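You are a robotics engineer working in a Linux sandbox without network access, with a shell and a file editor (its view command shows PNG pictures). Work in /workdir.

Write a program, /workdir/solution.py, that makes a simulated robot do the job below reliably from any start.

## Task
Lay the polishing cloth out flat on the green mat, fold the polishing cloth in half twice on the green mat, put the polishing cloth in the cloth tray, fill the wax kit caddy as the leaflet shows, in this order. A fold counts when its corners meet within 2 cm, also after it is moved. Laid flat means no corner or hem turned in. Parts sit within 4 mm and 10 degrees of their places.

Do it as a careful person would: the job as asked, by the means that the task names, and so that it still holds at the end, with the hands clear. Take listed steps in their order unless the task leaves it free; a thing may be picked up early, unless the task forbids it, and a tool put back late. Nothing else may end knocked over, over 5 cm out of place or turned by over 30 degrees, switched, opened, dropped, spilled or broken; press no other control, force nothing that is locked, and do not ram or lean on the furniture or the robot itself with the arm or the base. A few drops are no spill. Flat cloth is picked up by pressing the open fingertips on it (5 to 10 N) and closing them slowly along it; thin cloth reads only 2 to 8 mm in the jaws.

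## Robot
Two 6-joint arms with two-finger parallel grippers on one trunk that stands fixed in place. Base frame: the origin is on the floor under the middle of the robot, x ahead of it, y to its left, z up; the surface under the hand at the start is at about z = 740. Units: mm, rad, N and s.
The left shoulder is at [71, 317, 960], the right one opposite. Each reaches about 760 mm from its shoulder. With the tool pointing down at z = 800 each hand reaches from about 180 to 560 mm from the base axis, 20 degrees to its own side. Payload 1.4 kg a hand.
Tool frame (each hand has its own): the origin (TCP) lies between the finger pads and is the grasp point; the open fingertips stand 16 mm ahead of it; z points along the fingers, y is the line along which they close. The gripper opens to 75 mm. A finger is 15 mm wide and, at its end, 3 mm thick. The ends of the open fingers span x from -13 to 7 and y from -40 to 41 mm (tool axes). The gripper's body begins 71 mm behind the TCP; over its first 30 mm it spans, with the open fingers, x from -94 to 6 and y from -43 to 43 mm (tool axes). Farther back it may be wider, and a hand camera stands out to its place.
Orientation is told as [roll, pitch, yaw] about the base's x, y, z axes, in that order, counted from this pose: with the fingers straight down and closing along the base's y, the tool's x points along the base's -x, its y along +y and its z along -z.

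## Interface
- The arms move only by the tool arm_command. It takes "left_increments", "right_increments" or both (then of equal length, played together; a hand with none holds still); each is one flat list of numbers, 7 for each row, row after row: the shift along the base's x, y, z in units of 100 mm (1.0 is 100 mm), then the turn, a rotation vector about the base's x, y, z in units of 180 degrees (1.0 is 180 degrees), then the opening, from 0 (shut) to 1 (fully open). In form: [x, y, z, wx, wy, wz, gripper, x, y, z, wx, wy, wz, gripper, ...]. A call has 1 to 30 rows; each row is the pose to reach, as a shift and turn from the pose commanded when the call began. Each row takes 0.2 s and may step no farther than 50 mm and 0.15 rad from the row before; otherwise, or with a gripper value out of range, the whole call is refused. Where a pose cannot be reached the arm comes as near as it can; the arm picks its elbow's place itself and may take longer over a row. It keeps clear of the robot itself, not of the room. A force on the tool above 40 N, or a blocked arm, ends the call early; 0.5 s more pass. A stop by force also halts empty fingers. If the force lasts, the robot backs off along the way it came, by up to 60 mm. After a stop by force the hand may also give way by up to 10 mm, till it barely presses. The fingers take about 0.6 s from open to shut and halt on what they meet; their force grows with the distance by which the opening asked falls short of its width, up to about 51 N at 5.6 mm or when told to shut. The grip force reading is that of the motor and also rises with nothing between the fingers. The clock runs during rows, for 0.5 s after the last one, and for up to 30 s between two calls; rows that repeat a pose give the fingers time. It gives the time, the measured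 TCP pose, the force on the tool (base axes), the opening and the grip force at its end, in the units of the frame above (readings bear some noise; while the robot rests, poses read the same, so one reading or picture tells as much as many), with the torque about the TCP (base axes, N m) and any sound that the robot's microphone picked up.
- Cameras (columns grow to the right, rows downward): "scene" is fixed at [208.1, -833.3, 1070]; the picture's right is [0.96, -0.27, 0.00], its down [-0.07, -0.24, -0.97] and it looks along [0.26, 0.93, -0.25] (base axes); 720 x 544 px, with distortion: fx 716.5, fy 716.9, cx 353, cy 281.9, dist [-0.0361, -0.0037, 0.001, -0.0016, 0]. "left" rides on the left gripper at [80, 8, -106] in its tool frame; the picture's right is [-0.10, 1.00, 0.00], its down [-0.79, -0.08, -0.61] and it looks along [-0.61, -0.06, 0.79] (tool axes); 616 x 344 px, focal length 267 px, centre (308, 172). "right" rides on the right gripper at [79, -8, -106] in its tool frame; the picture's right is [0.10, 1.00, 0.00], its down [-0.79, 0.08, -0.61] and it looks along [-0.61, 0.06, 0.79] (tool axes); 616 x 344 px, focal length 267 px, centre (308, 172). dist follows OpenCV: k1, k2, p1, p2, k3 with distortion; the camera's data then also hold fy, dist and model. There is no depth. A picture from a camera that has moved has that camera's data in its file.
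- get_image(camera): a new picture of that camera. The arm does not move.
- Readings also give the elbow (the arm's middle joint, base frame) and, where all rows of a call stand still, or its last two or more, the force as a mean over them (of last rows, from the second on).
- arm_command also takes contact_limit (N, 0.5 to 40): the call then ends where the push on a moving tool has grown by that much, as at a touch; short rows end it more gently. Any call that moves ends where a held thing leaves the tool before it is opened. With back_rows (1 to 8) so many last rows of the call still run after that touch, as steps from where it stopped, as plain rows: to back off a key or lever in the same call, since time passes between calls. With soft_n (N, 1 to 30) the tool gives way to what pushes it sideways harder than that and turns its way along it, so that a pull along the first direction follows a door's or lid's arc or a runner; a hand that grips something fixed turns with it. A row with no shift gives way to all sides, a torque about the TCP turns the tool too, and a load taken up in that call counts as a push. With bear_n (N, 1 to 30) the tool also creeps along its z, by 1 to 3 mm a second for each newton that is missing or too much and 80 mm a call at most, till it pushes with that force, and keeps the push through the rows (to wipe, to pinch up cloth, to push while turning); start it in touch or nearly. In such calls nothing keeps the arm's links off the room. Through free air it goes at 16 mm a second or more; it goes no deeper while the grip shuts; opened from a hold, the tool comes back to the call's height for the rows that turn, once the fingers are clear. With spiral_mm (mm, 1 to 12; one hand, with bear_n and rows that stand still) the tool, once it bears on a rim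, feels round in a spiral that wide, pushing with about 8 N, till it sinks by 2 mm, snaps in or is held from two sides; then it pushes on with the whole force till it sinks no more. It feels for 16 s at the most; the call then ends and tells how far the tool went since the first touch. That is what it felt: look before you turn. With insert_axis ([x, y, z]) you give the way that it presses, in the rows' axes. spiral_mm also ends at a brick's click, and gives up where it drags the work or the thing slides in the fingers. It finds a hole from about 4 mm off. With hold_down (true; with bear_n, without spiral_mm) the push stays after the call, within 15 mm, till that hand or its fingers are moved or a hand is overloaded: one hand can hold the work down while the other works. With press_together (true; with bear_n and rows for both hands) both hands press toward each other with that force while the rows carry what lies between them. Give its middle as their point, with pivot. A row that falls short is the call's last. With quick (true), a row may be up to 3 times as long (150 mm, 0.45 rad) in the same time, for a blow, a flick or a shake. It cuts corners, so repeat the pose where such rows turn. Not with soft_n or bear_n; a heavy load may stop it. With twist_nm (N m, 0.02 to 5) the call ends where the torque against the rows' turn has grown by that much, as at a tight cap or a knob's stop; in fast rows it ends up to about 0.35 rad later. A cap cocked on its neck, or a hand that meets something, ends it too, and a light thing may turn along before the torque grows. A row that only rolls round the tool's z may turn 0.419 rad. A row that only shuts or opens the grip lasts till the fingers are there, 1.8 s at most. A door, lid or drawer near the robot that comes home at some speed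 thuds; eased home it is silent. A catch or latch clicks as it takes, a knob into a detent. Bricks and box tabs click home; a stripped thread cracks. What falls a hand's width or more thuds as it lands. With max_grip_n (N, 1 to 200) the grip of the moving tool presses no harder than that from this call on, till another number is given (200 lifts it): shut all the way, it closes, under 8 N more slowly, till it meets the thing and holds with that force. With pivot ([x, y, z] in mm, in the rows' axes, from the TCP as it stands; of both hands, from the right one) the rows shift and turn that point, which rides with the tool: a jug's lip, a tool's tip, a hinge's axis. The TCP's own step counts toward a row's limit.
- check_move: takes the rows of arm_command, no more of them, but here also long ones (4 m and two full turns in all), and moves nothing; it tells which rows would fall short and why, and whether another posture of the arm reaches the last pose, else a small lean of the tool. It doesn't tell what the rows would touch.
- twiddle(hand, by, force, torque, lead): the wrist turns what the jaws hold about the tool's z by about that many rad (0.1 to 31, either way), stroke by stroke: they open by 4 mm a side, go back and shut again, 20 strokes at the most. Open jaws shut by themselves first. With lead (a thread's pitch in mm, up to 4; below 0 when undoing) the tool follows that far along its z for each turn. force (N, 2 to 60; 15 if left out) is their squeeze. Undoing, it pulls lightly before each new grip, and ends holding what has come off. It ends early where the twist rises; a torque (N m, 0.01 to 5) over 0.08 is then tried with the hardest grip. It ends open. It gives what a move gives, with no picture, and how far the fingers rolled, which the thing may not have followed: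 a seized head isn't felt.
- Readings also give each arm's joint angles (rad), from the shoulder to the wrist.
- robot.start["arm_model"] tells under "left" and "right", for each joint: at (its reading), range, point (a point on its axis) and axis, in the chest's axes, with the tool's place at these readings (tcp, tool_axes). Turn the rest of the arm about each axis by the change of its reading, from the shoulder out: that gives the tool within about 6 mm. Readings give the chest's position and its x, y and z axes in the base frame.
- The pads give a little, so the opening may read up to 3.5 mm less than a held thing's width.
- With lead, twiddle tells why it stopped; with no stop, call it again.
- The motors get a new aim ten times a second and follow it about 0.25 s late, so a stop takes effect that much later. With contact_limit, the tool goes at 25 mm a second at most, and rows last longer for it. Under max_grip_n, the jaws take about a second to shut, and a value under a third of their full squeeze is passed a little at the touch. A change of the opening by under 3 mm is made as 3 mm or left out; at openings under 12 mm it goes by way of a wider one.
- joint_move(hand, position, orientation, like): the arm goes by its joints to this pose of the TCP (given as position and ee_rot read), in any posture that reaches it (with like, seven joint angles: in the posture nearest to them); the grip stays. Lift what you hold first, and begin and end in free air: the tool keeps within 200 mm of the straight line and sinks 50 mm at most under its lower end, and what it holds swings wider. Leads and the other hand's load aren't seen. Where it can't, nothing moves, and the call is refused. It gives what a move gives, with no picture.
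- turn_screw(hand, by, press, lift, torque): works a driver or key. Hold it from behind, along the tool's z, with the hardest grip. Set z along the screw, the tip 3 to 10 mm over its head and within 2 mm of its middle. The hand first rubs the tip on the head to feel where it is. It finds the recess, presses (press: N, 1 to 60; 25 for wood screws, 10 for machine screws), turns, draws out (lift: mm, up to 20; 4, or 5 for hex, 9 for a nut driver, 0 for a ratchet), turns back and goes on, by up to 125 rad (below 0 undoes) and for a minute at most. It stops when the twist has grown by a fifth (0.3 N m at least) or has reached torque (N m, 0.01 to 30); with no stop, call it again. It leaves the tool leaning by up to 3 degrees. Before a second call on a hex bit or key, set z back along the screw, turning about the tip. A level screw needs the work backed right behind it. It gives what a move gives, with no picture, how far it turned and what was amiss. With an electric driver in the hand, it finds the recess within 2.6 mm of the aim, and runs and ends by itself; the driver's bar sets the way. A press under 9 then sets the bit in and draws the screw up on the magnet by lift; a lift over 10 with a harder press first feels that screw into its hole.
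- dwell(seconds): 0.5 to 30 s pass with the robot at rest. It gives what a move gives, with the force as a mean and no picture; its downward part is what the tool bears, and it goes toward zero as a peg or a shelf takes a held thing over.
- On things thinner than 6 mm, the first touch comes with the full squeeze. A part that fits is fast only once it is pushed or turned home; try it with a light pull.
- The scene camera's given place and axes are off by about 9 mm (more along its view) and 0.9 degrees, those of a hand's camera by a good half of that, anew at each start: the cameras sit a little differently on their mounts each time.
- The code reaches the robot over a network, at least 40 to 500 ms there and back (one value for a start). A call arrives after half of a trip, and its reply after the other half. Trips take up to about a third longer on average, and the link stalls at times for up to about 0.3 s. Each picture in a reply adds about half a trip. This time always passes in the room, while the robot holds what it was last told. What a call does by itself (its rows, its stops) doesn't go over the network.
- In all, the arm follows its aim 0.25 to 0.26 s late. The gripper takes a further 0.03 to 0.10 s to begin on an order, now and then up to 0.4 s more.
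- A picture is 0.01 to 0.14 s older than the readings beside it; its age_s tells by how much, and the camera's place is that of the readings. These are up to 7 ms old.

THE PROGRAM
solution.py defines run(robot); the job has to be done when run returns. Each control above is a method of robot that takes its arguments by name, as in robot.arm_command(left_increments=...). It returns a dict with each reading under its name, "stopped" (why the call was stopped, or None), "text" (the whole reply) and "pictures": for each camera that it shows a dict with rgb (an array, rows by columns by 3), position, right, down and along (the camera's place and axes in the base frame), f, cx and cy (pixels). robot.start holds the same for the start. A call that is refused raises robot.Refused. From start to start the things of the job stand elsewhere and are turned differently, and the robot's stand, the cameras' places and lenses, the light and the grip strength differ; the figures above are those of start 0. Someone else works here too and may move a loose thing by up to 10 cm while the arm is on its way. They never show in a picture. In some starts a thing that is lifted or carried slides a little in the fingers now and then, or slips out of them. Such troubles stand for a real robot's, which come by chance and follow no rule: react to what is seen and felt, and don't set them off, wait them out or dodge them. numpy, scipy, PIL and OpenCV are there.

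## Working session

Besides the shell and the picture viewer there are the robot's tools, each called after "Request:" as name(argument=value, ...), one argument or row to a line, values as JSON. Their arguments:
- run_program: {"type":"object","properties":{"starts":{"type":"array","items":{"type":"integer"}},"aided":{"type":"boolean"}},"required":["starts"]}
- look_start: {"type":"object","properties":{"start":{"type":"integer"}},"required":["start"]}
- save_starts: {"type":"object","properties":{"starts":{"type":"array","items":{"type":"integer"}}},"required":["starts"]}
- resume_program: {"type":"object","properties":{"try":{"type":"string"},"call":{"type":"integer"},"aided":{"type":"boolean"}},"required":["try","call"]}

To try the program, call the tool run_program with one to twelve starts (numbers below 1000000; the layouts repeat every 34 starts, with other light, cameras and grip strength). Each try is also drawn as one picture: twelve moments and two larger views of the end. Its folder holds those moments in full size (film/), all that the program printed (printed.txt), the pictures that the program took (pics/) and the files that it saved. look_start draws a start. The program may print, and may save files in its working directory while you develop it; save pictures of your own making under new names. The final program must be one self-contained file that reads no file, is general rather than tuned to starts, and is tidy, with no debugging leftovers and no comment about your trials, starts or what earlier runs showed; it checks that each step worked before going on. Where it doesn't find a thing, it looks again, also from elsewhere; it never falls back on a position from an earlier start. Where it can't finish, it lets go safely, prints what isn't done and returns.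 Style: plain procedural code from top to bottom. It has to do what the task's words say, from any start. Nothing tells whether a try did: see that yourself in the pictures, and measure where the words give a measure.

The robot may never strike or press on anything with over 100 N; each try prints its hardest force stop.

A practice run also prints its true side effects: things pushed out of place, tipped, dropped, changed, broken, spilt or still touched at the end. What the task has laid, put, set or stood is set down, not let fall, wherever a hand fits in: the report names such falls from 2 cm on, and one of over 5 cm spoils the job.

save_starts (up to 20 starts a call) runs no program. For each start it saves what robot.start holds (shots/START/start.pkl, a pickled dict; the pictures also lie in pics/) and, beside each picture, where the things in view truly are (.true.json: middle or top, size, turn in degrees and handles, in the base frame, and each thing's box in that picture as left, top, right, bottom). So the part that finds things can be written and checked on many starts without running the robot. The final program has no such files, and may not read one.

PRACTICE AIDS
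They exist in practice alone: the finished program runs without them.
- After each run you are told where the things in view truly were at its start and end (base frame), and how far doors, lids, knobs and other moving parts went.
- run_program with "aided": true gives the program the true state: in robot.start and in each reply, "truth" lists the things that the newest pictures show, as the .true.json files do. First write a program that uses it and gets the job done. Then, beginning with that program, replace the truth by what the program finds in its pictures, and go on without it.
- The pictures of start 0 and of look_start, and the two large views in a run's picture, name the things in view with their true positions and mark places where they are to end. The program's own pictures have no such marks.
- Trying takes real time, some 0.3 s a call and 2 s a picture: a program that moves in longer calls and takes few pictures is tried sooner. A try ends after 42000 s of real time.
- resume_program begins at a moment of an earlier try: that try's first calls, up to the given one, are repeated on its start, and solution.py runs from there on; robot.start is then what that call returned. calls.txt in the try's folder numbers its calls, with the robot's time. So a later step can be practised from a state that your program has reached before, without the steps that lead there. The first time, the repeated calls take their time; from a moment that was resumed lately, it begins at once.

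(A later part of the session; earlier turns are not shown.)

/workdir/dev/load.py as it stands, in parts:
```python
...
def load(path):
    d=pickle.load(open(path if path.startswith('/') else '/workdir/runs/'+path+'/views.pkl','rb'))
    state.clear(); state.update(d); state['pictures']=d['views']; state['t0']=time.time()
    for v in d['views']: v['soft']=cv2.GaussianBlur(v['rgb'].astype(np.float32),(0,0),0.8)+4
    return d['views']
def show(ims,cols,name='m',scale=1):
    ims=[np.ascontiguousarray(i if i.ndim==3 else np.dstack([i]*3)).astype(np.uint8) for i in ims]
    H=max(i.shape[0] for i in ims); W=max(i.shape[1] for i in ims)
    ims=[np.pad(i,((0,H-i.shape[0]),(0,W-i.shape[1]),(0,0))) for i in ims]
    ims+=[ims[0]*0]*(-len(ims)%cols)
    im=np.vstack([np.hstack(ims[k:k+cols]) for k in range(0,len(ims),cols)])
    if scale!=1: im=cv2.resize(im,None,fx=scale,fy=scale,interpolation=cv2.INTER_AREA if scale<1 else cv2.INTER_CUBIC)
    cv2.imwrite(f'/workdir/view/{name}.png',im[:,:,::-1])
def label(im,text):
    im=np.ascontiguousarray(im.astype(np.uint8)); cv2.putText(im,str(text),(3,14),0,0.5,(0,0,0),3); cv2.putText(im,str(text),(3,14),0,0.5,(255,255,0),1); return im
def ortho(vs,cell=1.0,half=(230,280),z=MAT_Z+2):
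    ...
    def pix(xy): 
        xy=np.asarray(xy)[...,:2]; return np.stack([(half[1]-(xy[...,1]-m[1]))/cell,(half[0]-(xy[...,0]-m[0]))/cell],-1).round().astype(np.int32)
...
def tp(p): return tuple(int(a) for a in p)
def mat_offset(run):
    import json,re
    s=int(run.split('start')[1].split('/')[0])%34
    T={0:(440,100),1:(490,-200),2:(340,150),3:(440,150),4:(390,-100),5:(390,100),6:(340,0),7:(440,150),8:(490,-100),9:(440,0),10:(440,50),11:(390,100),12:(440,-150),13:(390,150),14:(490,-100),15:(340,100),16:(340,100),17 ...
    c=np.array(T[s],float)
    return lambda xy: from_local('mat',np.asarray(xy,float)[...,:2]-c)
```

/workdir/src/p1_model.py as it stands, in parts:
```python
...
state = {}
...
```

```bash
cd /workdir; for s in 2 6; do echo == $s; tail -5 runs/020_start$s/log.txt | cut -c1-250; cat runs/020_start$s/printed.txt | tail; tail -3 runs/020_start$s/calls.txt | cut -c1-300; ls runs/020_start$s; done; cat dev/v4.py; cat dev/v10.py; cat dev/v11.py
```

```text
== 2
 396.2  2224 GAP 127
 398.4  2230   left 4 rows to [486.9 298.3 840.1] off [-1.5 -8.4  0.4] F [-0.2, 0.4, -3.2] w 0.0  
 398.4  2230   right 4 rows to [512.6 -26.9 836.9] off [ 1.8 -1.7 -4.4] F [10.6, 6.8, 0.6] w 0.0  
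 398.4  2230 DONE True
 403.0  2238   right 20 rows to [ 233.1 -459.1 1055.4] off [-0.8  1.8 -2.3] F [2.6, -2.2, 3.7] w 0.0  
251 396.8 s get_image
252 398.4 s arm_command
253 403.0 s arm_command
calls.txt
film
film.png
log.txt
pics
printed.txt
solution.py
== 6
 406.6  2457 DONE True
 411.2  2466   left 16 rows to [ 244.8  470.8 1060.2] off [-20.7  -1.1 -23.4] F [0.7, -1.9, -3.3] w 0.0  
 413.8  2471   right 7 rows to [ 351.6    8.9 1003.9] off [-24.1 -10.5  -1.8] F [-7.6, -3.4, -2.4] w 75.1  
 413.8  2472   picture 84 right
 413.8  2472     mat points 202 of 206 rms 0.13 surprise 3.0 shift [ 1.1 -0.3  0.2] turn [-0.1 -0.1 -0.4]
271 411.2 s arm_command
272 413.8 s arm_command
273 414.1 s get_image
calls.txt
film
film.png
log.txt
pics
printed.txt
solution.py
from load import *
run=sys.argv[1]; starts=sys.argv[2].split(','); cell=float(sys.argv[3]) if len(sys.argv)>3 else 2.2
ims=[]; n=max(len(pickle.load(open(f'/workdir/runs/{run}_start{s}/views.pkl','rb'))['surveys']) for s in starts)
lo,hi=(int(sys.argv[4]),int(sys.argv[5])) if len(sys.argv)>5 else (0,n)
for s in starts:
    p=f'{run}_start{s}'; V=load(p); conv=mat_offset(p)
    row=[]
    for k,nums in list(enumerate(state['surveys']))[lo:hi]:
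        vs=[V[i-1] for i in nums]; im,pix=ortho(vs,cell,(200,250))
        o=cloth_outline(vs)
        if o is not None:
            for t in tips_of(o): cv2.line(im,tp(pix(t['xy'])),tp(pix(t['xy']+12*t['out'])),(255,255,255),1)
        for n_,tag,t in state.get('truths',[]):
            if n_==nums[-1]:
                for j,c in enumerate(conv(t['own_corners'])): cv2.circle(im,tp(pix(c)),3,[(255,0,255),(0,255,255),(255,255,255),(0,0,255)][j],-1)
        row.append(label(im,f'{s}.{k}'))
    ims+=row+[im*0]*(hi-lo-len(row))
show(ims,hi-lo)
# python3 v10.py RUN start:lo-hi[,..] cols scale : tagged fingertip crops in a range of picture numbers
from load import *
run=sys.argv[1]; ims=[]
for spec in sys.argv[2].split(','):
    s,r=spec.split(':'); lo,hi=map(int,r.split('-'))
    V=load(f'{run}_start{s}')
    for hand in HANDS:
        for v in V:
            if lo<=v['number']<=hi and v.get('tag') and v['hand']==hand:
                ims.append(label(v['rgb'][20:290,148:468].copy(),f"{s}/{v['number']} {hand[0]} {v['tag']}"))
show(ims,int(sys.argv[3]),'m',float(sys.argv[4]))
# python3 v11.py RUN start n1,n2,.. cols scale [x0 x1 y0 y1]: whole pictures
from load import *
V=load(f'{sys.argv[1]}_start{sys.argv[2]}'); c=list(map(int,sys.argv[6:10])) if len(sys.argv)>6 else [0,616,0,344]
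show([label(V[int(n)-1]['rgb'][c[2]:c[3],c[0]:c[1]].copy(),f"{n} {V[int(n)-1].get('tag','')}") for n in sys.argv[3].split(',')],int(sys.argv[4]),'m',float(sys.argv[5]))
```

```bash
free -m; cat /sys/fs/cgroup/memory.max /sys/fs/cgroup/memory.peak /sys/fs/cgroup/memory.events 2>/dev/null; dmesg 2>/dev/null | tail -5; df -h /workdir | tail -1; du -sh /workdir/runs; cd /workdir; cat src/p3_sight.py src/p4_cloth_sight.py
```

```text
               total        used        free      shared  buff/cache   available
Mem:            3984         370        3292          13         560        3614
Swap:              0           0           0
/dev/vda        252G   12G   70G  14% /
9.7G	/workdir/runs
# ---------------------------------------------------------------- cameras and calibration

def project(view, points):
    local = (points - view["place"]) @ view["axes"]
    return local[..., :2] / np.maximum(local[..., 2:], 1e-3) * view["f"] + view["centre"]


def rays(view, pixels):
    flat = (np.asarray(pixels, float) - view["centre"]) / view["f"]
    return at_height(flat, 1.0) @ view["axes"].T


def on_plane(view, pixels, z):
    ray = rays(view, pixels)
    return view["place"] + ray * ((z - view["place"][2]) / np.minimum(ray[..., 2], -1e-3))[..., None]


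def sample(image, pixels):
    """Colours or values of a picture at any array of pixels."""
    flat = np.asarray(pixels, np.float32).reshape(-1, 2)
    padded = np.resize(flat, (-(-len(flat) // 1000), 1000, 2))
    values = cv2.remap(image, padded, None, cv2.INTER_LINEAR, borderMode=cv2.BORDER_REPLICATE)
    return values.reshape((-1,) + image.shape[2:])[:len(flat)].reshape(pixels.shape[:-1] + image.shape[2:])


def free_pixels(hand, opening):
    """The part of a hand's picture that its own gripper does not hide."""
    f, centre, size = state["lens"][hand]
    place, axes = camera_pose(hand, np.zeros(3), np.eye(3))
    view = {"place": place, "axes": axes, "f": f, "centre": centre}
    points = hand_points(opening)
    points = points[points[:, 0] < 10]
    mask = np.ones(size[::-1], np.uint8)
    finger = points[:, 2] > -70
    for part in (finger & (np.arange(len(points)) // 2 % 2 == 0), finger & (np.arange(len(points)) // 2 % 2 == 1), ~finger):
        cv2.fillConvexPoly(mask, cv2.convexHull(project(view, points[part]).round().astype(np.int32)), 0)
    rail = project(view, np.array([[8, -60, -62], [8, 60, -62], [8, 60, -100], [8, -60, -100.0]]))
    cv2.fillConvexPoly(mask, rail.round().astype(np.int32), 0)
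    return cv2.erode(mask, np.ones((7, 7), np.uint8))


def sees(view, points):
    """Whether points fall on the free part of a picture."""
    pixels = project(view, points)
    inside = np.all((pixels > 2) & (pixels < np.array(view["free"].shape[::-1]) - 3), -1)
    return inside & (sample(view["free"], np.clip(pixels, -9, 9999)) > 0)


def behind_arm(place, points, hand, q):
    """Whether an arm hides points from a place."""
    centres, radii = padded_balls(hand, q)
    away = length(centres - place)
    return np.any(unit(points - place) @ unit(centres - place).T > np.sqrt(np.maximum(1 - (0.85 * radii / away) ** 2, 0)), -1)


def look(hand):
    """A new picture with the best known pose of its camera."""
    picture = state["robot"].get_image(camera=hand)["pictures"][hand]
    place, turned = state["mount"][hand]
    axes = given_axes(picture) @ turned.T
    q = solve_chain(hand, picture["position"] - axes @ place, axes)
    view = {"hand": hand, "rgb": picture["rgb"], "q": read_angles(hand) if np.isnan(q).any() else q,
            "sense": read_sense(hand), "opening": jaw_width(hand), "other": read_angles(OTHER[hand]), "f": picture["f"],
            "centre": np.array([picture["cx"], picture["cy"]])}
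    place_view(view)
    state["pictures"].append(view)
    view["number"] = len(state["pictures"])  #DEV
    log("  picture", view["number"], hand)  #DEV
    return view


def place_view(view):
    view["place"], view["axes"] = camera_pose(view["hand"], *true_pose(view["hand"], view["q"], view["sense"]))
    view["free"] = free_pixels(view["hand"], view["opening"])
    pixels = table_grid((0, 0), view["free"].shape[::-1], 1)
    view["free"][behind_arm(view["place"], view["place"] + rays(view, pixels), OTHER[view["hand"]], view["other"])] = 0
    view["soft"] = cv2.GaussianBlur(view["rgb"].astype(np.float32), (0, 0), 0.8) + 4


def camera_slopes(view, target):
    """How the camera shifts and turns, relative to the target, with each number of the estimate."""
    hand = view["hand"]
    places, axes, _, tool = chain(hand, view["q"] + joint_error(hand, view["q"]))
    torque = gravity_torque(hand, view["q"])
    joints = np.vstack([np.cross(axes, view["place"] - places).T, axes.T])
    own = np.zeros((6, 30))
    own[:, OFFSET], own[:, SAG], own[:, PLAY] = joints, joints * torque, joints * np.tanh(torque / 0.05)
    own[:3, SHIFT], own[:3, CAMERA_SHIFT], own[3:, CAMERA_TURN] = np.eye(3), tool, tool
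    own[:, LEAN] = np.vstack([np.cross(np.eye(3), view["place"] - SHOULDER[hand]).T, np.eye(3)])
    slopes = np.zeros((6, len(state["estimate"])))
    slopes[:, SLOTS[hand]] = own
    swing = np.cross(UP, view["place"] - at_height(errors_of(target), 0))
    slopes[:, SLOTS[target]] = -np.array([[1, 0, 0, 0, 0, 0], [0, 1, 0, 0, 0, 0], [*swing, *UP]]).T
    return slopes


def learn(slopes, miss, noise):
    """Kalman update of the estimate."""
    gain = state["doubt"] @ slopes.T @ np.linalg.inv(slopes @ state["doubt"] @ slopes.T + noise)
    state["estimate"] = state["estimate"] + gain @ miss
    state["doubt"] = state["doubt"] - gain @ slopes @ state["doubt"]


def register(view, target, misfit, gates):
    """Fit a picture's camera to the edges of the mat or the caddy, and learn from the correction.

    misfit(view) gives each edge point's distance, in pixels, from the target's nearest edge.
    """
    slopes = camera_slopes(view, target)
    jitter = np.diag(np.r_[np.full(3, 0.7), np.full(3, 0.15 * DEG)] ** 2)
    root = np.linalg.cholesky(slopes @ state["doubt"] @ slopes.T + jitter)

    def moved(numbers):
        change = root @ numbers
        return dict(view, place=view["place"] + change[:3], axes=spun(change[3:]) @ view["axes"])

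    numbers = np.zeros(6)
    for gate in gates:
        near = np.abs(misfit(moved(numbers))) < gate
        if near.sum() < 40:
            return False
        weight = min(1.0, np.sqrt(60 / near.sum())) / max(0.4, gate / 8)

        def residuals(numbers):
            miss = np.clip(misfit(moved(numbers))[near], -2 * gate, 2 * gate)
            return np.r_[weight * miss / np.sqrt(1 + (3 * miss / gate) ** 2) ** 0.5, numbers]

        fit = least_squares(residuals, numbers, method="lm", max_nfev=80)
        numbers = fit.x
    log("   ", target, "points", near.sum(), "of", len(near), "rms %.2f" % np.std(misfit(moved(numbers))[near]), "surprise %.1f" % length(numbers), "shift", (root @ numbers)[:3], "turn", (root @ numbers)[3:] / DEG)  #DEV
    if length(numbers) > 9:
        return False
    seen = fit.jac[:-6] @ np.linalg.inv(root)
    basis, triangle = np.linalg.qr(seen)
    before = errors_of(target).copy()
    learn(triangle @ slopes, triangle @ root @ numbers - basis.T @ fit.fun[:-6], triangle @ jitter @ triangle.T + np.eye(6))
    fitted, after = moved(numbers), errors_of(target)
    swing = turn(2, after[2] - before[2])
    view["place"] = at_height(after, 0) + swing @ (fitted["place"] - at_height(before, 0))
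    view["axes"] = swing @ fitted["axes"]
    return True


def place_target(target, pose, spread):
    """Start the estimate of the mat's or the caddy's place and turn afresh."""
    slot = SLOTS[target]
    state["estimate"][slot] = pose
    state["doubt"][slot, :] = state["doubt"][:, slot] = 0
    state["doubt"][slot, slot] = np.diag(np.square(spread))


def to_local(target, points):
    x, y, yaw = errors_of(target)
    return (points[..., :2] - (x, y)) @ turn(2, yaw)[:2, :2]


def from_local(target, points):
    x, y, yaw = errors_of(target)
    return np.asarray(points, float) @ turn(2, yaw)[:2, :2].T + (x, y)


def learn_fingertips(hand):
    """Tie the camera to the fingers, whose outline is the same in all pictures of the open hand."""
    f, centre, _ = state["lens"][hand]
    images = [view["soft"] for view in state["pictures"] if view["hand"] == hand and view["opening"] > FULL_OPENING - 1]
    profile = FINGER_PROFILE[:4]
    outline = np.vstack([np.c_[np.full(4, 5.5), profile[:, 2], profile[:, 0]][::-1], [5.5, 0, TIP_AHEAD],
                         np.c_[profile[:, 1], np.zeros(4), profile[:, 0]]]) + (0, FULL_OPENING / 2, 0)
    outline = np.vstack([np.linspace(a, b, 5, endpoint=False) for a, b in zip(outline, outline[1:])])

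    def expected(points, change=np.zeros(6)):
        kept = state["estimate"].copy()
        errors_of(hand)[CAMERA_SHIFT.start:] += change
        place, axes = camera_pose(hand, np.zeros(3), np.eye(3))
        state["estimate"] = kept
        return project({"place": place, "axes": axes, "f": f, "centre": centre}, points)

    miss = []
    for side in (-1, 1):
        pixels = expected(outline * (1, side, 1))
        normals = unit(across(np.gradient(pixels, axis=0)))
        shift = np.zeros(2)
        for span, step in ((22, 1.0), (1.5, 0.25)):
            shifts = shift + table_grid((-span, -span), (span + step, span + step), step).reshape(-1, 2)
            spots = pixels + shifts[:, None]
            contrast = sum(np.sqrt(length(sample(image, spots + normals) - sample(image, spots - normals))) for image in images)
            shift = shifts[np.argmax(contrast.mean(1))]
        miss += list(shift)
    tips = np.array([[0, side * (FULL_OPENING / 2 + 2), 5.0] for side in (-1, 1)])
    slopes = np.zeros((4, len(state["estimate"])))
    slopes[:, SLOTS[hand]][:, CAMERA_SHIFT.start:] = np.array([(expected(tips, change) - expected(tips)).ravel() * 1e3 for change in np.eye(6) * 1e-3]).T
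    log("  fingertips", hand, "miss", np.array(miss))  #DEV
    if abs(miss[0] - miss[2]) > 20 or abs(miss[1] - miss[3]) > 6:
        return False
    learn(slopes, np.array(miss), np.eye(4) * 0.7 ** 2)
    return True


def viewpoint(hand, points, wish, opening=0.0, ignore=(), steady=25.0):
    """A posture whose camera is near the wished place and shows the points."""
    tilt, side, spin, dx, dy, dz = combinations(np.array([-20, -8, 4, 16, 30, 45]) * DEG, np.arange(-30, 31, 15) * DEG,
                                                np.arange(-100, 101, 25) * DEG, [0, -45, -100, -170], [0, -50, 50], [0, -45, 45])
    outward = unit(at_height(wish - SHOULDER[hand], 0))
    places = wish + dx[:, None] * outward + dy[:, None] * np.cross(UP, outward) + dz[:, None] * UP
    axes = tool_turn(bearing(places - SHOULDER[hand]), tilt, side, spin)
    offset, camera_axes = camera_pose(hand, np.zeros(3), axes)
    f, centre, size = state["lens"][hand]
    local = (points - places[:, None]) @ camera_axes
    pixels = np.clip(local[..., :2] / np.maximum(local[..., 2:], 1e-3) * f + centre, -1, size) + 1
    room = cv2.distanceTransform(np.pad(free_pixels(hand, opening), 1), cv2.DIST_L2, 3)
    shown = np.minimum(room[pixels[..., 1].astype(int), pixels[..., 0].astype(int)], 12) / 12
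    if OTHER[hand] in state["holding"]:
        distinct, index = np.unique(places, axis=0, return_inverse=True)
        shown *= ~np.array([behind_arm(place, points, OTHER[hand], state["goal"][OTHER[hand]]) for place in distinct])[index.ravel()]
    cost = 900 * (1 - shown.mean(1)) + length(places - wish)
    order = np.argsort(cost)[:3000]
    q = motor_angles(hand, (places - offset)[order], axes[order])
    cost = cost[order] + steady * np.abs(q - state["goal"][hand]).max(1)
    usable = np.nonzero(slack(q) > 0.01)[0]
    usable = usable[np.argsort(cost[usable])]
    for begin in range(0, len(usable), 60):
        batch = usable[begin:begin + 60]
        clear = (clearance(hand, q[batch], opening, tuple(ignore) + (() if OTHER[hand] in state["holding"] else ("arm",))) > 25) & (true_pose(hand, q[batch])[0][:, 2] > state.get("floor", 800))
        if clear.any():
            return q[batch[np.argmax(clear)]]
    return None


def look_from(hand, points, wish, opening=0.0):
    q = viewpoint(hand, points, np.asarray(wish, float), opening)
    if q is not None:
        travel(hand, q, opening)
    return look(hand)


# ---------------------------------------------------------------- the mat

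def mat_mask(soft):
    red, green, blue = np.moveaxis(soft, -1, 0)
    return (green > red * 1.04) & (green > blue * 0.98) & (green > 35) & (green < 180) & (green < red * 1.7)


def mat_points():
    corners = np.array([[1, 1], [0, 1], [-1, 1], [-1, 0], [-1, -1], [0, -1], [1, -1], [1, 0], [0, 0]])
    return at_height(from_local("mat", corners * MAT_HALF), MAT_Z)


def mat_edge_pixels(view):
    """Pixels where the mat borders on the wood, with the direction toward the wood."""
    mask = cv2.morphologyEx(mat_mask(view["soft"]).astype(np.uint8), cv2.MORPH_OPEN, np.ones((3, 3)))
    outlines = [c[:, 0] for c in cv2.findContours(mask, cv2.RETR_EXTERNAL, cv2.CHAIN_APPROX_NONE)[0] if cv2.contourArea(c) > 400]
    pixels = np.vstack(outlines + [np.zeros((1, 2), int)])[::2].astype(float)
    blurred = cv2.GaussianBlur(mask.astype(np.float32), (0, 0), 2.5)
    outward = -unit(sample(np.dstack([cv2.Sobel(blurred, cv2.CV_32F, 1, 0), cv2.Sobel(blurred, cv2.CV_32F, 0, 1)]), pixels))
    steps = np.arange(-3, 6.01, 0.25)
    profile = sample(view["soft"], pixels[:, None] + steps[:, None] * outward[:, None])
    red, green, blue = profile[:, -3:].mean(1).T
    wood = (red > green * 1.03) & (red < green * 1.42) & (green > blue * 1.15) & (red > profile[:, 0, 0] * 1.4)
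    wood &= np.all((pixels > 6) & (pixels < np.array(mask.shape[::-1]) - 7), 1)
    rise = np.diff(profile[..., 0] + profile[..., 1], axis=1)
    weight = np.maximum(rise - 0.5 * rise.max(1, keepdims=True), 0)
    return (pixels + (weight @ (steps[1:] - 0.125) / (weight.sum(1) + 1e-9))[:, None] * outward)[wood], outward[wood]


def register_on_mat(view, gates=(8, 3, 1.5)):
    pixels, outward = mat_edge_pixels(view)
    flat = at_height((pixels - view["centre"]) / view["f"], 1.0)
    corners = mat_points()[[0, 2, 4, 6, 0]]
    middle = mat_points()[8]

    def misfit(view):
        starts, ends = corners[:-1].copy(), corners[1:].copy()
        facing = np.sum((view["place"] - starts) * ((starts + ends) / 2 - middle), 1) > 0
        starts[facing, 2] = ends[facing, 2] = TABLE_Z
        lines = np.cross(starts - view["place"], ends - view["place"]) @ view["axes"]
        lines /= length(lines[:, :2])[:, None]
        distance = flat @ lines.T * view["f"] + 1000 * (outward @ lines[:, :2].T < 0.9)
        return distance[np.arange(len(flat)), np.argmin(np.abs(distance), 1)]

    return register(view, "mat", misfit, gates)


def table_grid(low, high, cell):
    x, y = np.meshgrid(np.arange(low[0], high[0], cell), np.arange(low[1], high[1], cell))
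    return np.stack([x, y], -1)


def locate_mat(views):
    """Best place and turn of the mat's rectangle over the green that the pictures show, and its share seen."""
    cell = 8.0
    grid = table_grid((-100, -1000), (1100, 1000), cell)
    votes = np.zeros(grid.shape[:2], np.float32)
    for view in views:
        points = at_height(grid, MAT_Z)
        colours = sample(view["soft"], np.clip(project(view, points), -9, 9999))
        wood = (colours[..., 0] > colours[..., 1] * 1.03) & (colours[..., 0] < colours[..., 1] * 1.42) & (colours[..., 1] > colours[..., 2] * 1.15)
        votes += sees(view, points) * (mat_mask(colours) * 1.0 - wood + 0.7 * cloth_mask(colours))
    votes = np.clip(votes, -1, 1)
    best = (-np.inf, None)
    for yaw in np.arange(-45, 45, 3) * DEG:
        local = table_grid((-280, -280), (281, 281), cell) @ turn(2, yaw)[:2, :2]
        kernel = np.all(np.abs(local) < MAT_HALF, -1).astype(np.float32)
        score = cv2.filter2D(votes, -1, kernel / kernel.sum(), borderType=cv2.BORDER_CONSTANT)
        best = max(best, (float(score.max()), (*grid.reshape(-1, 2)[score.argmax()], yaw)))
    return np.array(best[1]), best[0]


def cloth_mask(soft):
    red, green, blue = np.moveaxis(soft, -1, 0)
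    return (red > green * 1.42) & (green > blue * 0.95) & (red > 60) & (red < green * 3.2)


def calibrate():
    """Find the mat and learn the errors of both arms from pictures of it."""
    state["floor"] = 930.0
    views = [look(hand) for hand in HANDS]
    for hand, x, y in (("right", 420, -150), ("left", 420, 150), ("right", 420, -500), ("left", 420, 500)):
        pose, share = locate_mat(views)
        log("mat", pose[:2], pose[2] / DEG, "share %.2f" % share)  #DEV
        if share > 0.6:
            break
        spot = np.array([x, y, MAT_Z])
        views.append(look_from(hand, spot + 150 * np.array([[1, 1, 0], [1, -1, 0], [-1, 1, 0], [-1, -1, 0]]), spot + (-170, 0, 420), FULL_OPENING))
    else:
        pose, share = locate_mat(views)
        if share < 0.4:
            raise GiveUp("the green mat was not found")
    place_target("mat", pose, (25, 25, 4 * DEG))
    for hand in sorted(HANDS, key=lambda name: length(SHOULDER[name][:2] - pose[:2])):
        sign = 1 if hand == "left" else -1
        if arms_gap(hand, state["goal"][hand], state["goal"][OTHER[hand]]) < 400:
            park(OTHER[hand])
        fitted, tips = 0, False
        for number, offset in enumerate(((-230, 60, 400), (-60, 200, 360), (-120, -120, 330), (-200, 160, 300), (-40, 40, 420),
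                                         (-150, 250, 420), (-250, -60, 330), (-100, 100, 300))):
            view = look_from(hand, mat_points(), mat_points()[8] + np.array(offset) * (1, sign, 1), FULL_OPENING)
            fitted += register_on_mat(view, (8, 3, 1.5) if fitted > 1 else (50, 25, 10, 4, 1.5))
            tips = tips or (number >= 3 and learn_fingertips(hand))
            if fitted >= 4 and tips:
                break
        else:
            raise GiveUp("the %s camera could not be calibrated on the mat" % hand)
    log("mat", errors_of("mat")[:2], errors_of("mat")[2] / DEG)  #DEV


# ---------------------------------------------------------------- seeing the cloth

def cloth_outline(views):
    """The outline of the cloth on the mat's plane, at steps of 2 mm, anticlockwise; or None."""
    cell, middle = 1.5, errors_of("mat")[:2]
    grid = table_grid(middle - (300, 480), middle + (300, 380), cell)
    points = at_height(grid, MAT_Z + 2)
    on_mat = np.all(np.abs(to_local("mat", grid)) < MAT_HALF - 4, -1)
    cloth, bare = np.zeros(on_mat.shape, bool), np.zeros(on_mat.shape, bool)
    for view in views:
        colours = sample(view["soft"], np.clip(project(view, points), -9, 9999))
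        red, green, blue = np.moveaxis(colours, -1, 0)
        orange = cloth_mask(colours) | (on_mat & (red > green * 1.27) & (red > 70))
        seen = sees(view, points)
        cloth |= seen & orange
        bare |= seen & ~orange & np.where(on_mat, mat_mask(colours), (green > blue * 1.15) | (blue > red * 1.3))
    mask = cv2.morphologyEx((cloth & ~bare).astype(np.uint8), cv2.MORPH_CLOSE, np.ones((3, 3)))
    mask = cv2.morphologyEx(mask, cv2.MORPH_OPEN, np.ones((3, 3)))
    outlines = [c for c in cv2.findContours(mask, cv2.RETR_EXTERNAL, cv2.CHAIN_APPROX_NONE)[0] if cv2.contourArea(c) * cell ** 2 > 2500]
    if not outlines:
        return None
    outline = grid[0, 0] + cell * max(outlines, key=cv2.contourArea)[::-1, 0]
    outline = gaussian_filter1d(outline, 1.0, axis=0, mode="wrap")
    closed = np.vstack([outline, outline[:1]])
    along = np.r_[0, np.cumsum(length(np.diff(closed, axis=0)))]
    return np.stack([np.interp(np.arange(0, along[-1], 2.0), along, column) for column in closed.T], -1)


def area_of(outline):
    return cv2.contourArea(outline.astype(np.float32))


def tips_of(outline):
    """The outline's peaks: place, sides, outward direction, angle, and how far the sides are from straight."""
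    reach = 16
    before, after = np.roll(outline, reach, 0) - outline, np.roll(outline, -reach, 0) - outline
    angle = (bearing(before) - bearing(after)) % (2 * np.pi)
    tips = []
    for index in np.nonzero((angle < 140 * DEG) & (angle == minimum_filter1d(angle, 21, mode="wrap")))[0]:
        crooked = max(np.abs((outline[(index + way * np.arange(2, reach)) % len(outline)] - outline[index]) @ across(unit(side))).max()
                      for way, side in ((-1, before[index]), (1, after[index])))
        sides = unit([before[index], after[index]])
        tips.append({"xy": outline[index], "sides": sides, "out": -unit(sides.sum(0)), "angle": angle[index], "crooked": crooked})
    return tips


def near_hand():
    return "left" if errors_of("mat")[1] > 20 else "right"


def outward_of(outline):
    return -across(unit(np.roll(outline, -3, 0) - np.roll(outline, 3, 0)))


def unseen_of(views, points):
    """Those points of the mat that no picture shows clearly."""
    shown = [np.all([sees(view, at_height(points + shift, MAT_Z)) for shift in ((4, 4), (4, -4), (-4, 4), (-4, -4))], 0) for view in views]
    return points[~np.any(shown, 0)]


def survey(hand, spot, radius, height):
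    """Look down on the mat round a spot, and again where the cloth's border was hidden.

    Gives the outline, those of its tips that lie there in clear view, and the pictures.
    """
    points = spot + table_grid((-240, -240), (241, 241), 30).reshape(-1, 2)
    points = points[(length(points - spot) < radius) & np.all(np.abs(to_local("mat", points)) < MAT_HALF + 35, 1)]
    views, wanted, hidden = [], points, np.zeros((0, 2))
    for _ in range(4):
        views.append(look_from(hand, at_height(wanted, MAT_Z), at_height(wanted.mean(0) - (30, 0), MAT_Z + height), FULL_OPENING))
        register_on_mat(views[-1])
        outline = cloth_outline(views)
        if outline is None:
            wanted = unseen_of(views, points)
        else:
            hidden = unseen_of(views, outline + 5 * outward_of(outline))
            wanted = hidden[length(hidden - spot) < radius][::4]
            wanted = (wanted[:, None] + [(0, 0), (35, 0), (-35, 0), (0, 35), (0, -35)]).reshape(-1, 2)
        if not len(wanted):
            break
    tips = [] if outline is None else [tip for tip in tips_of(outline)
                                       if length(tip["xy"] - spot) < radius and length(hidden - tip["xy"]).min(initial=99) > 25]
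    state.setdefault("surveys", []).append([view["number"] for view in views])  #DEV
    cloth_truth("survey", (hand, OTHER[hand], "scene"))  #DEV
    log("SURVEY", len(state["surveys"]) - 1, hand, len(views), to_local("mat", spot), [(*to_local("mat", tip["xy"]).round().astype(int).tolist(), int(tip["angle"] / DEG), round(float(tip["crooked"]), 1)) for tip in tips])  #DEV
    return outline, tips, views


def survey_cloth():
    """The cloth's outline and tips, with both hands clear of it."""
    park(OTHER[near_hand()])
    outline, tips, _ = survey(near_hand(), errors_of("mat")[:2], 400, 390)
    if outline is None:
        raise GiveUp("the cloth was not found")
    return outline, tips


def hem_trace(views, tip, side):
    """How clearly a hem runs on from a tip along its side, across the cloth that lies under it."""
    along, aside = np.arange(20, 135, 3.0)[:, None, None], np.arange(-14, 14.1, 0.7)[:, None]
    best = 0.0
    for view, way in itertools.product(views, heading(bearing(side) + np.arange(-7, 8) * DEG)):
        points = at_height(tip["xy"] + 55 * side + along * way + aside * across(way), MAT_Z + 3)
        shown = sees(view, points).all(1)
        if shown.sum() >= 20:
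            shade = np.log(sample(view["soft"], project(view, points[shown])).sum(-1))
            step = shade[:, 4:] - shade[:, :-4]
            best = max(best, np.abs(np.clip(step - gaussian_filter1d(step, 5, axis=1), -0.06, 0.06).mean(0)).max())
    return best


def point_inside(outline, target, depth):
    """The point nearest to a target that lies that deep inside the outline."""
    points = np.vstack([outline - depth * outward_of(outline), target])
    depths = np.array([cv2.pointPolygonTest(outline.astype(np.float32), tuple(point), True) for point in points])
    return points[np.argmin(length(points - target) + 20 * np.maximum(depth - 1 - depths, 0))]


def fit_rectangle(outline):
    """Corners of the least rectangle round the outline, anticlockwise and beginning with a long side."""
    corners = cv2.boxPoints(cv2.minAreaRect(outline.astype(np.float32))).astype(float)
    if (corners[2] - corners[1]) @ across(corners[1] - corners[0]) < 0:
        corners = corners[::-1]
    return np.roll(corners, int(length(corners[1] - corners[0]) < length(corners[2] - corners[1])), 0)
```

```bash
cd /workdir/dev; python3 - <<'E'
import pickle
for s in (0,1,4,8,9,11,13,17,22,26):
    d=pickle.load(open(f'/workdir/runs/020_start{s}/views.pkl','rb')); print(s,len(d['views']),[x[-1] for x in d['surveys']])
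E
```

```text
0 94 [12, 17, 23, 29, 35, 43, 46, 53, 63, 72, 82, 94]
1 88 [12, 17, 23, 31, 34, 41, 51, 59, 67, 80, 88]
4 91 [12, 17, 23, 31, 35, 41, 52, 61, 69, 82, 91]
8 101 [12, 17, 23, 31, 34, 37, 42, 48, 54, 62, 65, 72, 83, 92, 101]
9 127 [12, 17, 22, 27, 32, 36, 40, 43, 48, 55, 64, 68, 72, 79, 90, 99, 108, 114, 127]
11 90 [12, 17, 23, 31, 35, 42, 53, 62, 72, 83]
13 118 [12, 17, 23, 31, 35, 42, 54, 63, 72, 86, 95, 105, 118]
17 91 [12, 17, 23, 31, 34, 41, 51, 60, 69, 82, 91]
22 103 [13, 18, 24, 32, 36, 42, 54, 63, 72, 85, 94, 103]
26 90 [12, 17, 23, 31, 35, 42, 54, 64, 75, 89]
```

```bash
cd /workdir/dev; cat > v12.py <<'E'
# python3 v12.py RUN s:first,... n cell : n surveys from index first on
from load import *
run=sys.argv[1]; n=int(sys.argv[3]); cell=float(sys.argv[4]); ims=[]
for spec in sys.argv[2].split(','):
    s,lo=spec.split(':'); lo=int(lo); p=f'{run}_start{s}'; V=load(p); conv=mat_offset(p); row=[]
    for k,nums in list(enumerate(state['surveys']))[lo:lo+n]:
        vs=[V[i-1] for i in nums]; im,pix=ortho(vs,cell,(195,225))
        for n_,tag,t in state.get('truths',[]):
            if n_==nums[-1]:
                for j,c in enumerate(conv(t['own_corners'])): cv2.circle(im,tp(pix(c)),3,[(255,0,255),(0,255,255),(255,255,255),(0,0,255)][j],-1)
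        row.append(label(im,f'{s}.{k}'))
    ims+=row+[im*0]*(n-len(row))
show(ims,int(sys.argv[5]) if len(sys.argv)>5 else n)
E
python3 v12.py 020 0:8,1:6,4:6,11:6,13:6 5 1.3
```

```text
(no output)
```

View /workdir/view/m.png

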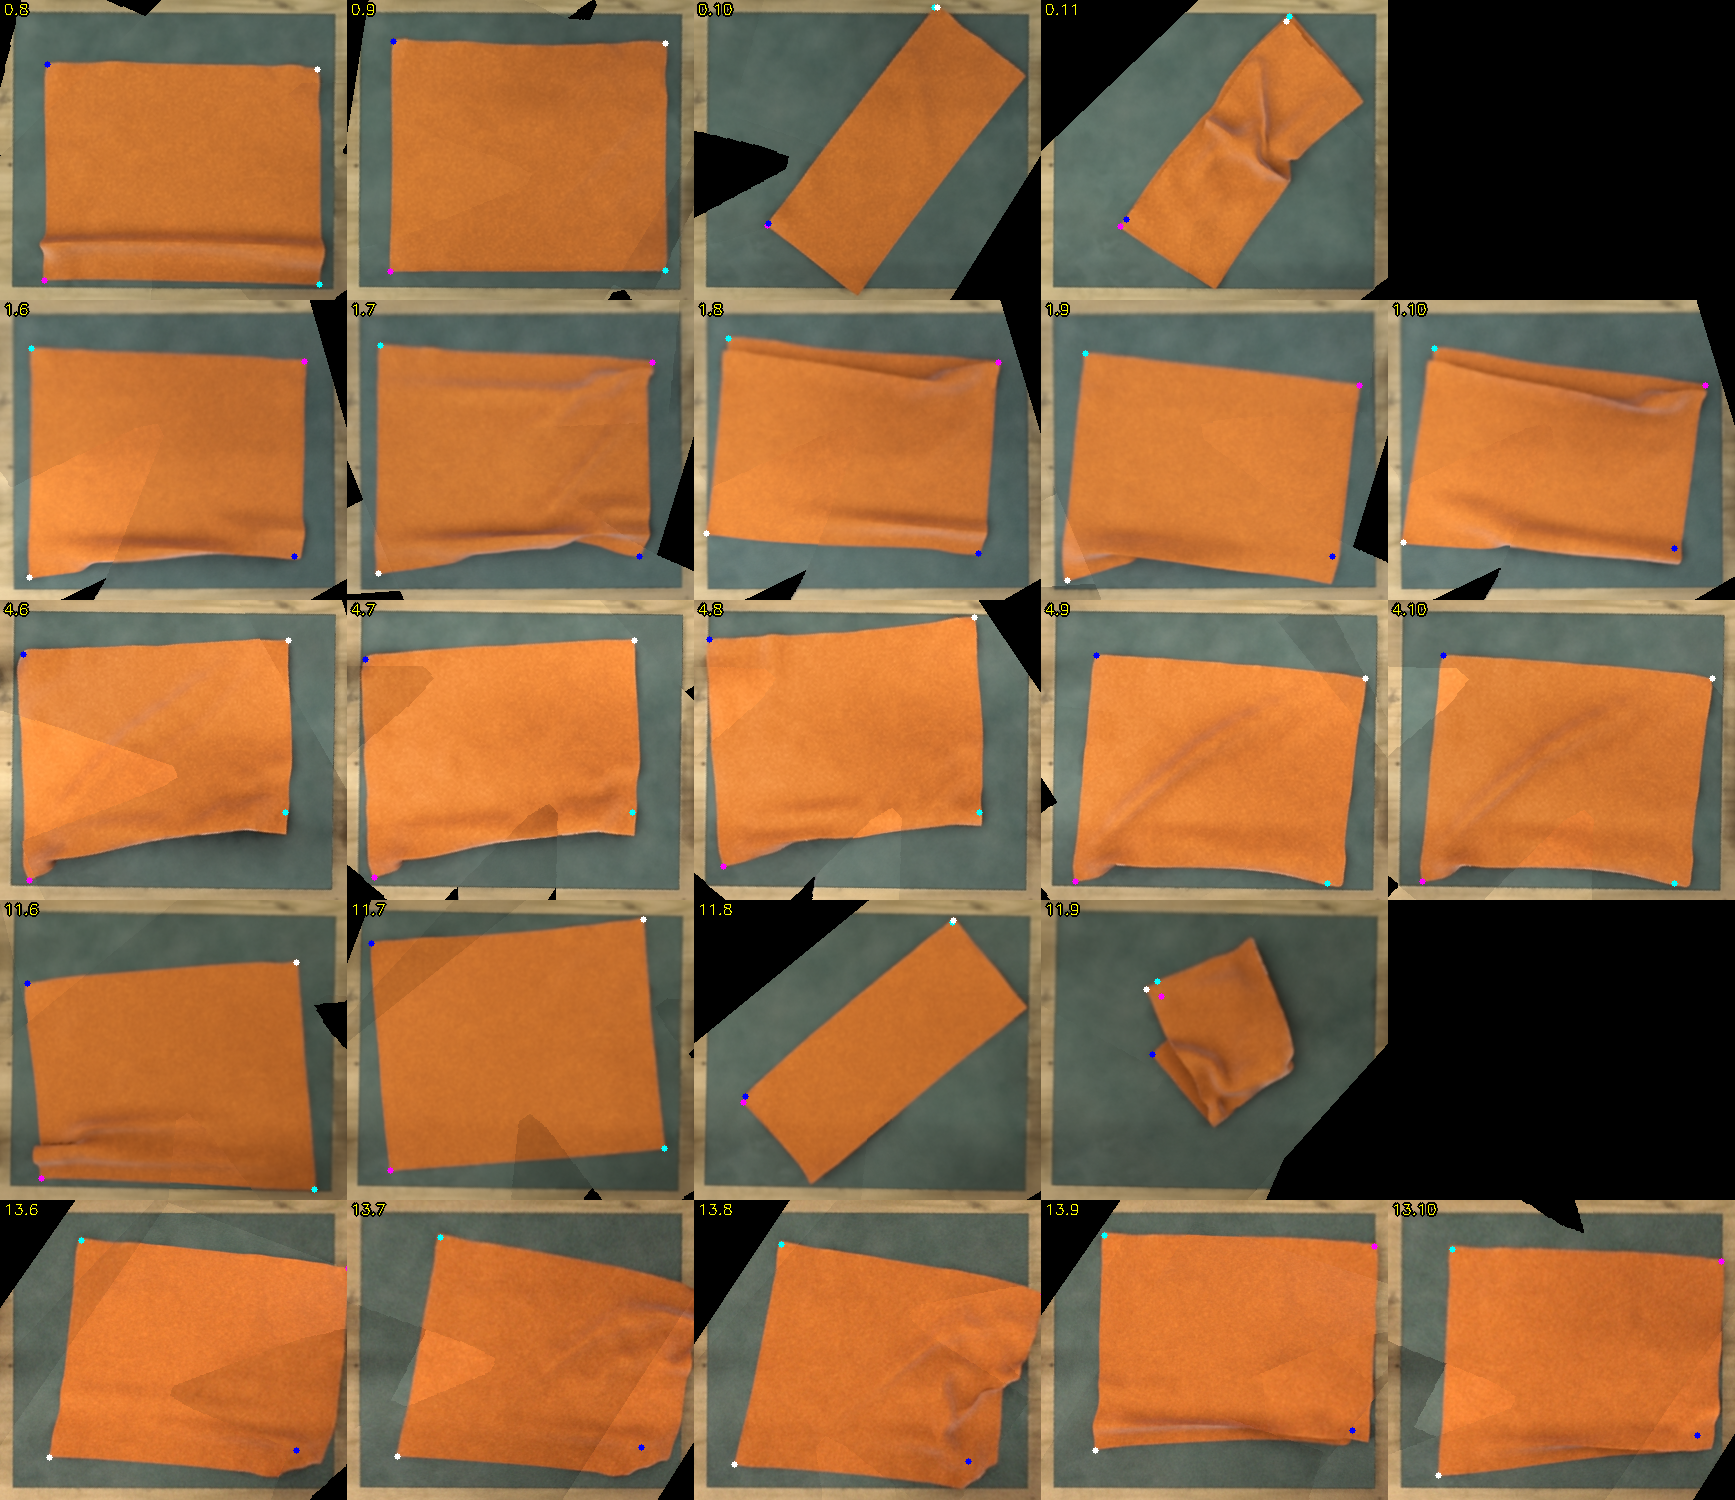

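```bash
cd /workdir/dev; python3 v12.py 020 8:12,9:14,17:6,22:6,26:6 5 1.3
```

```text
(no output)
```

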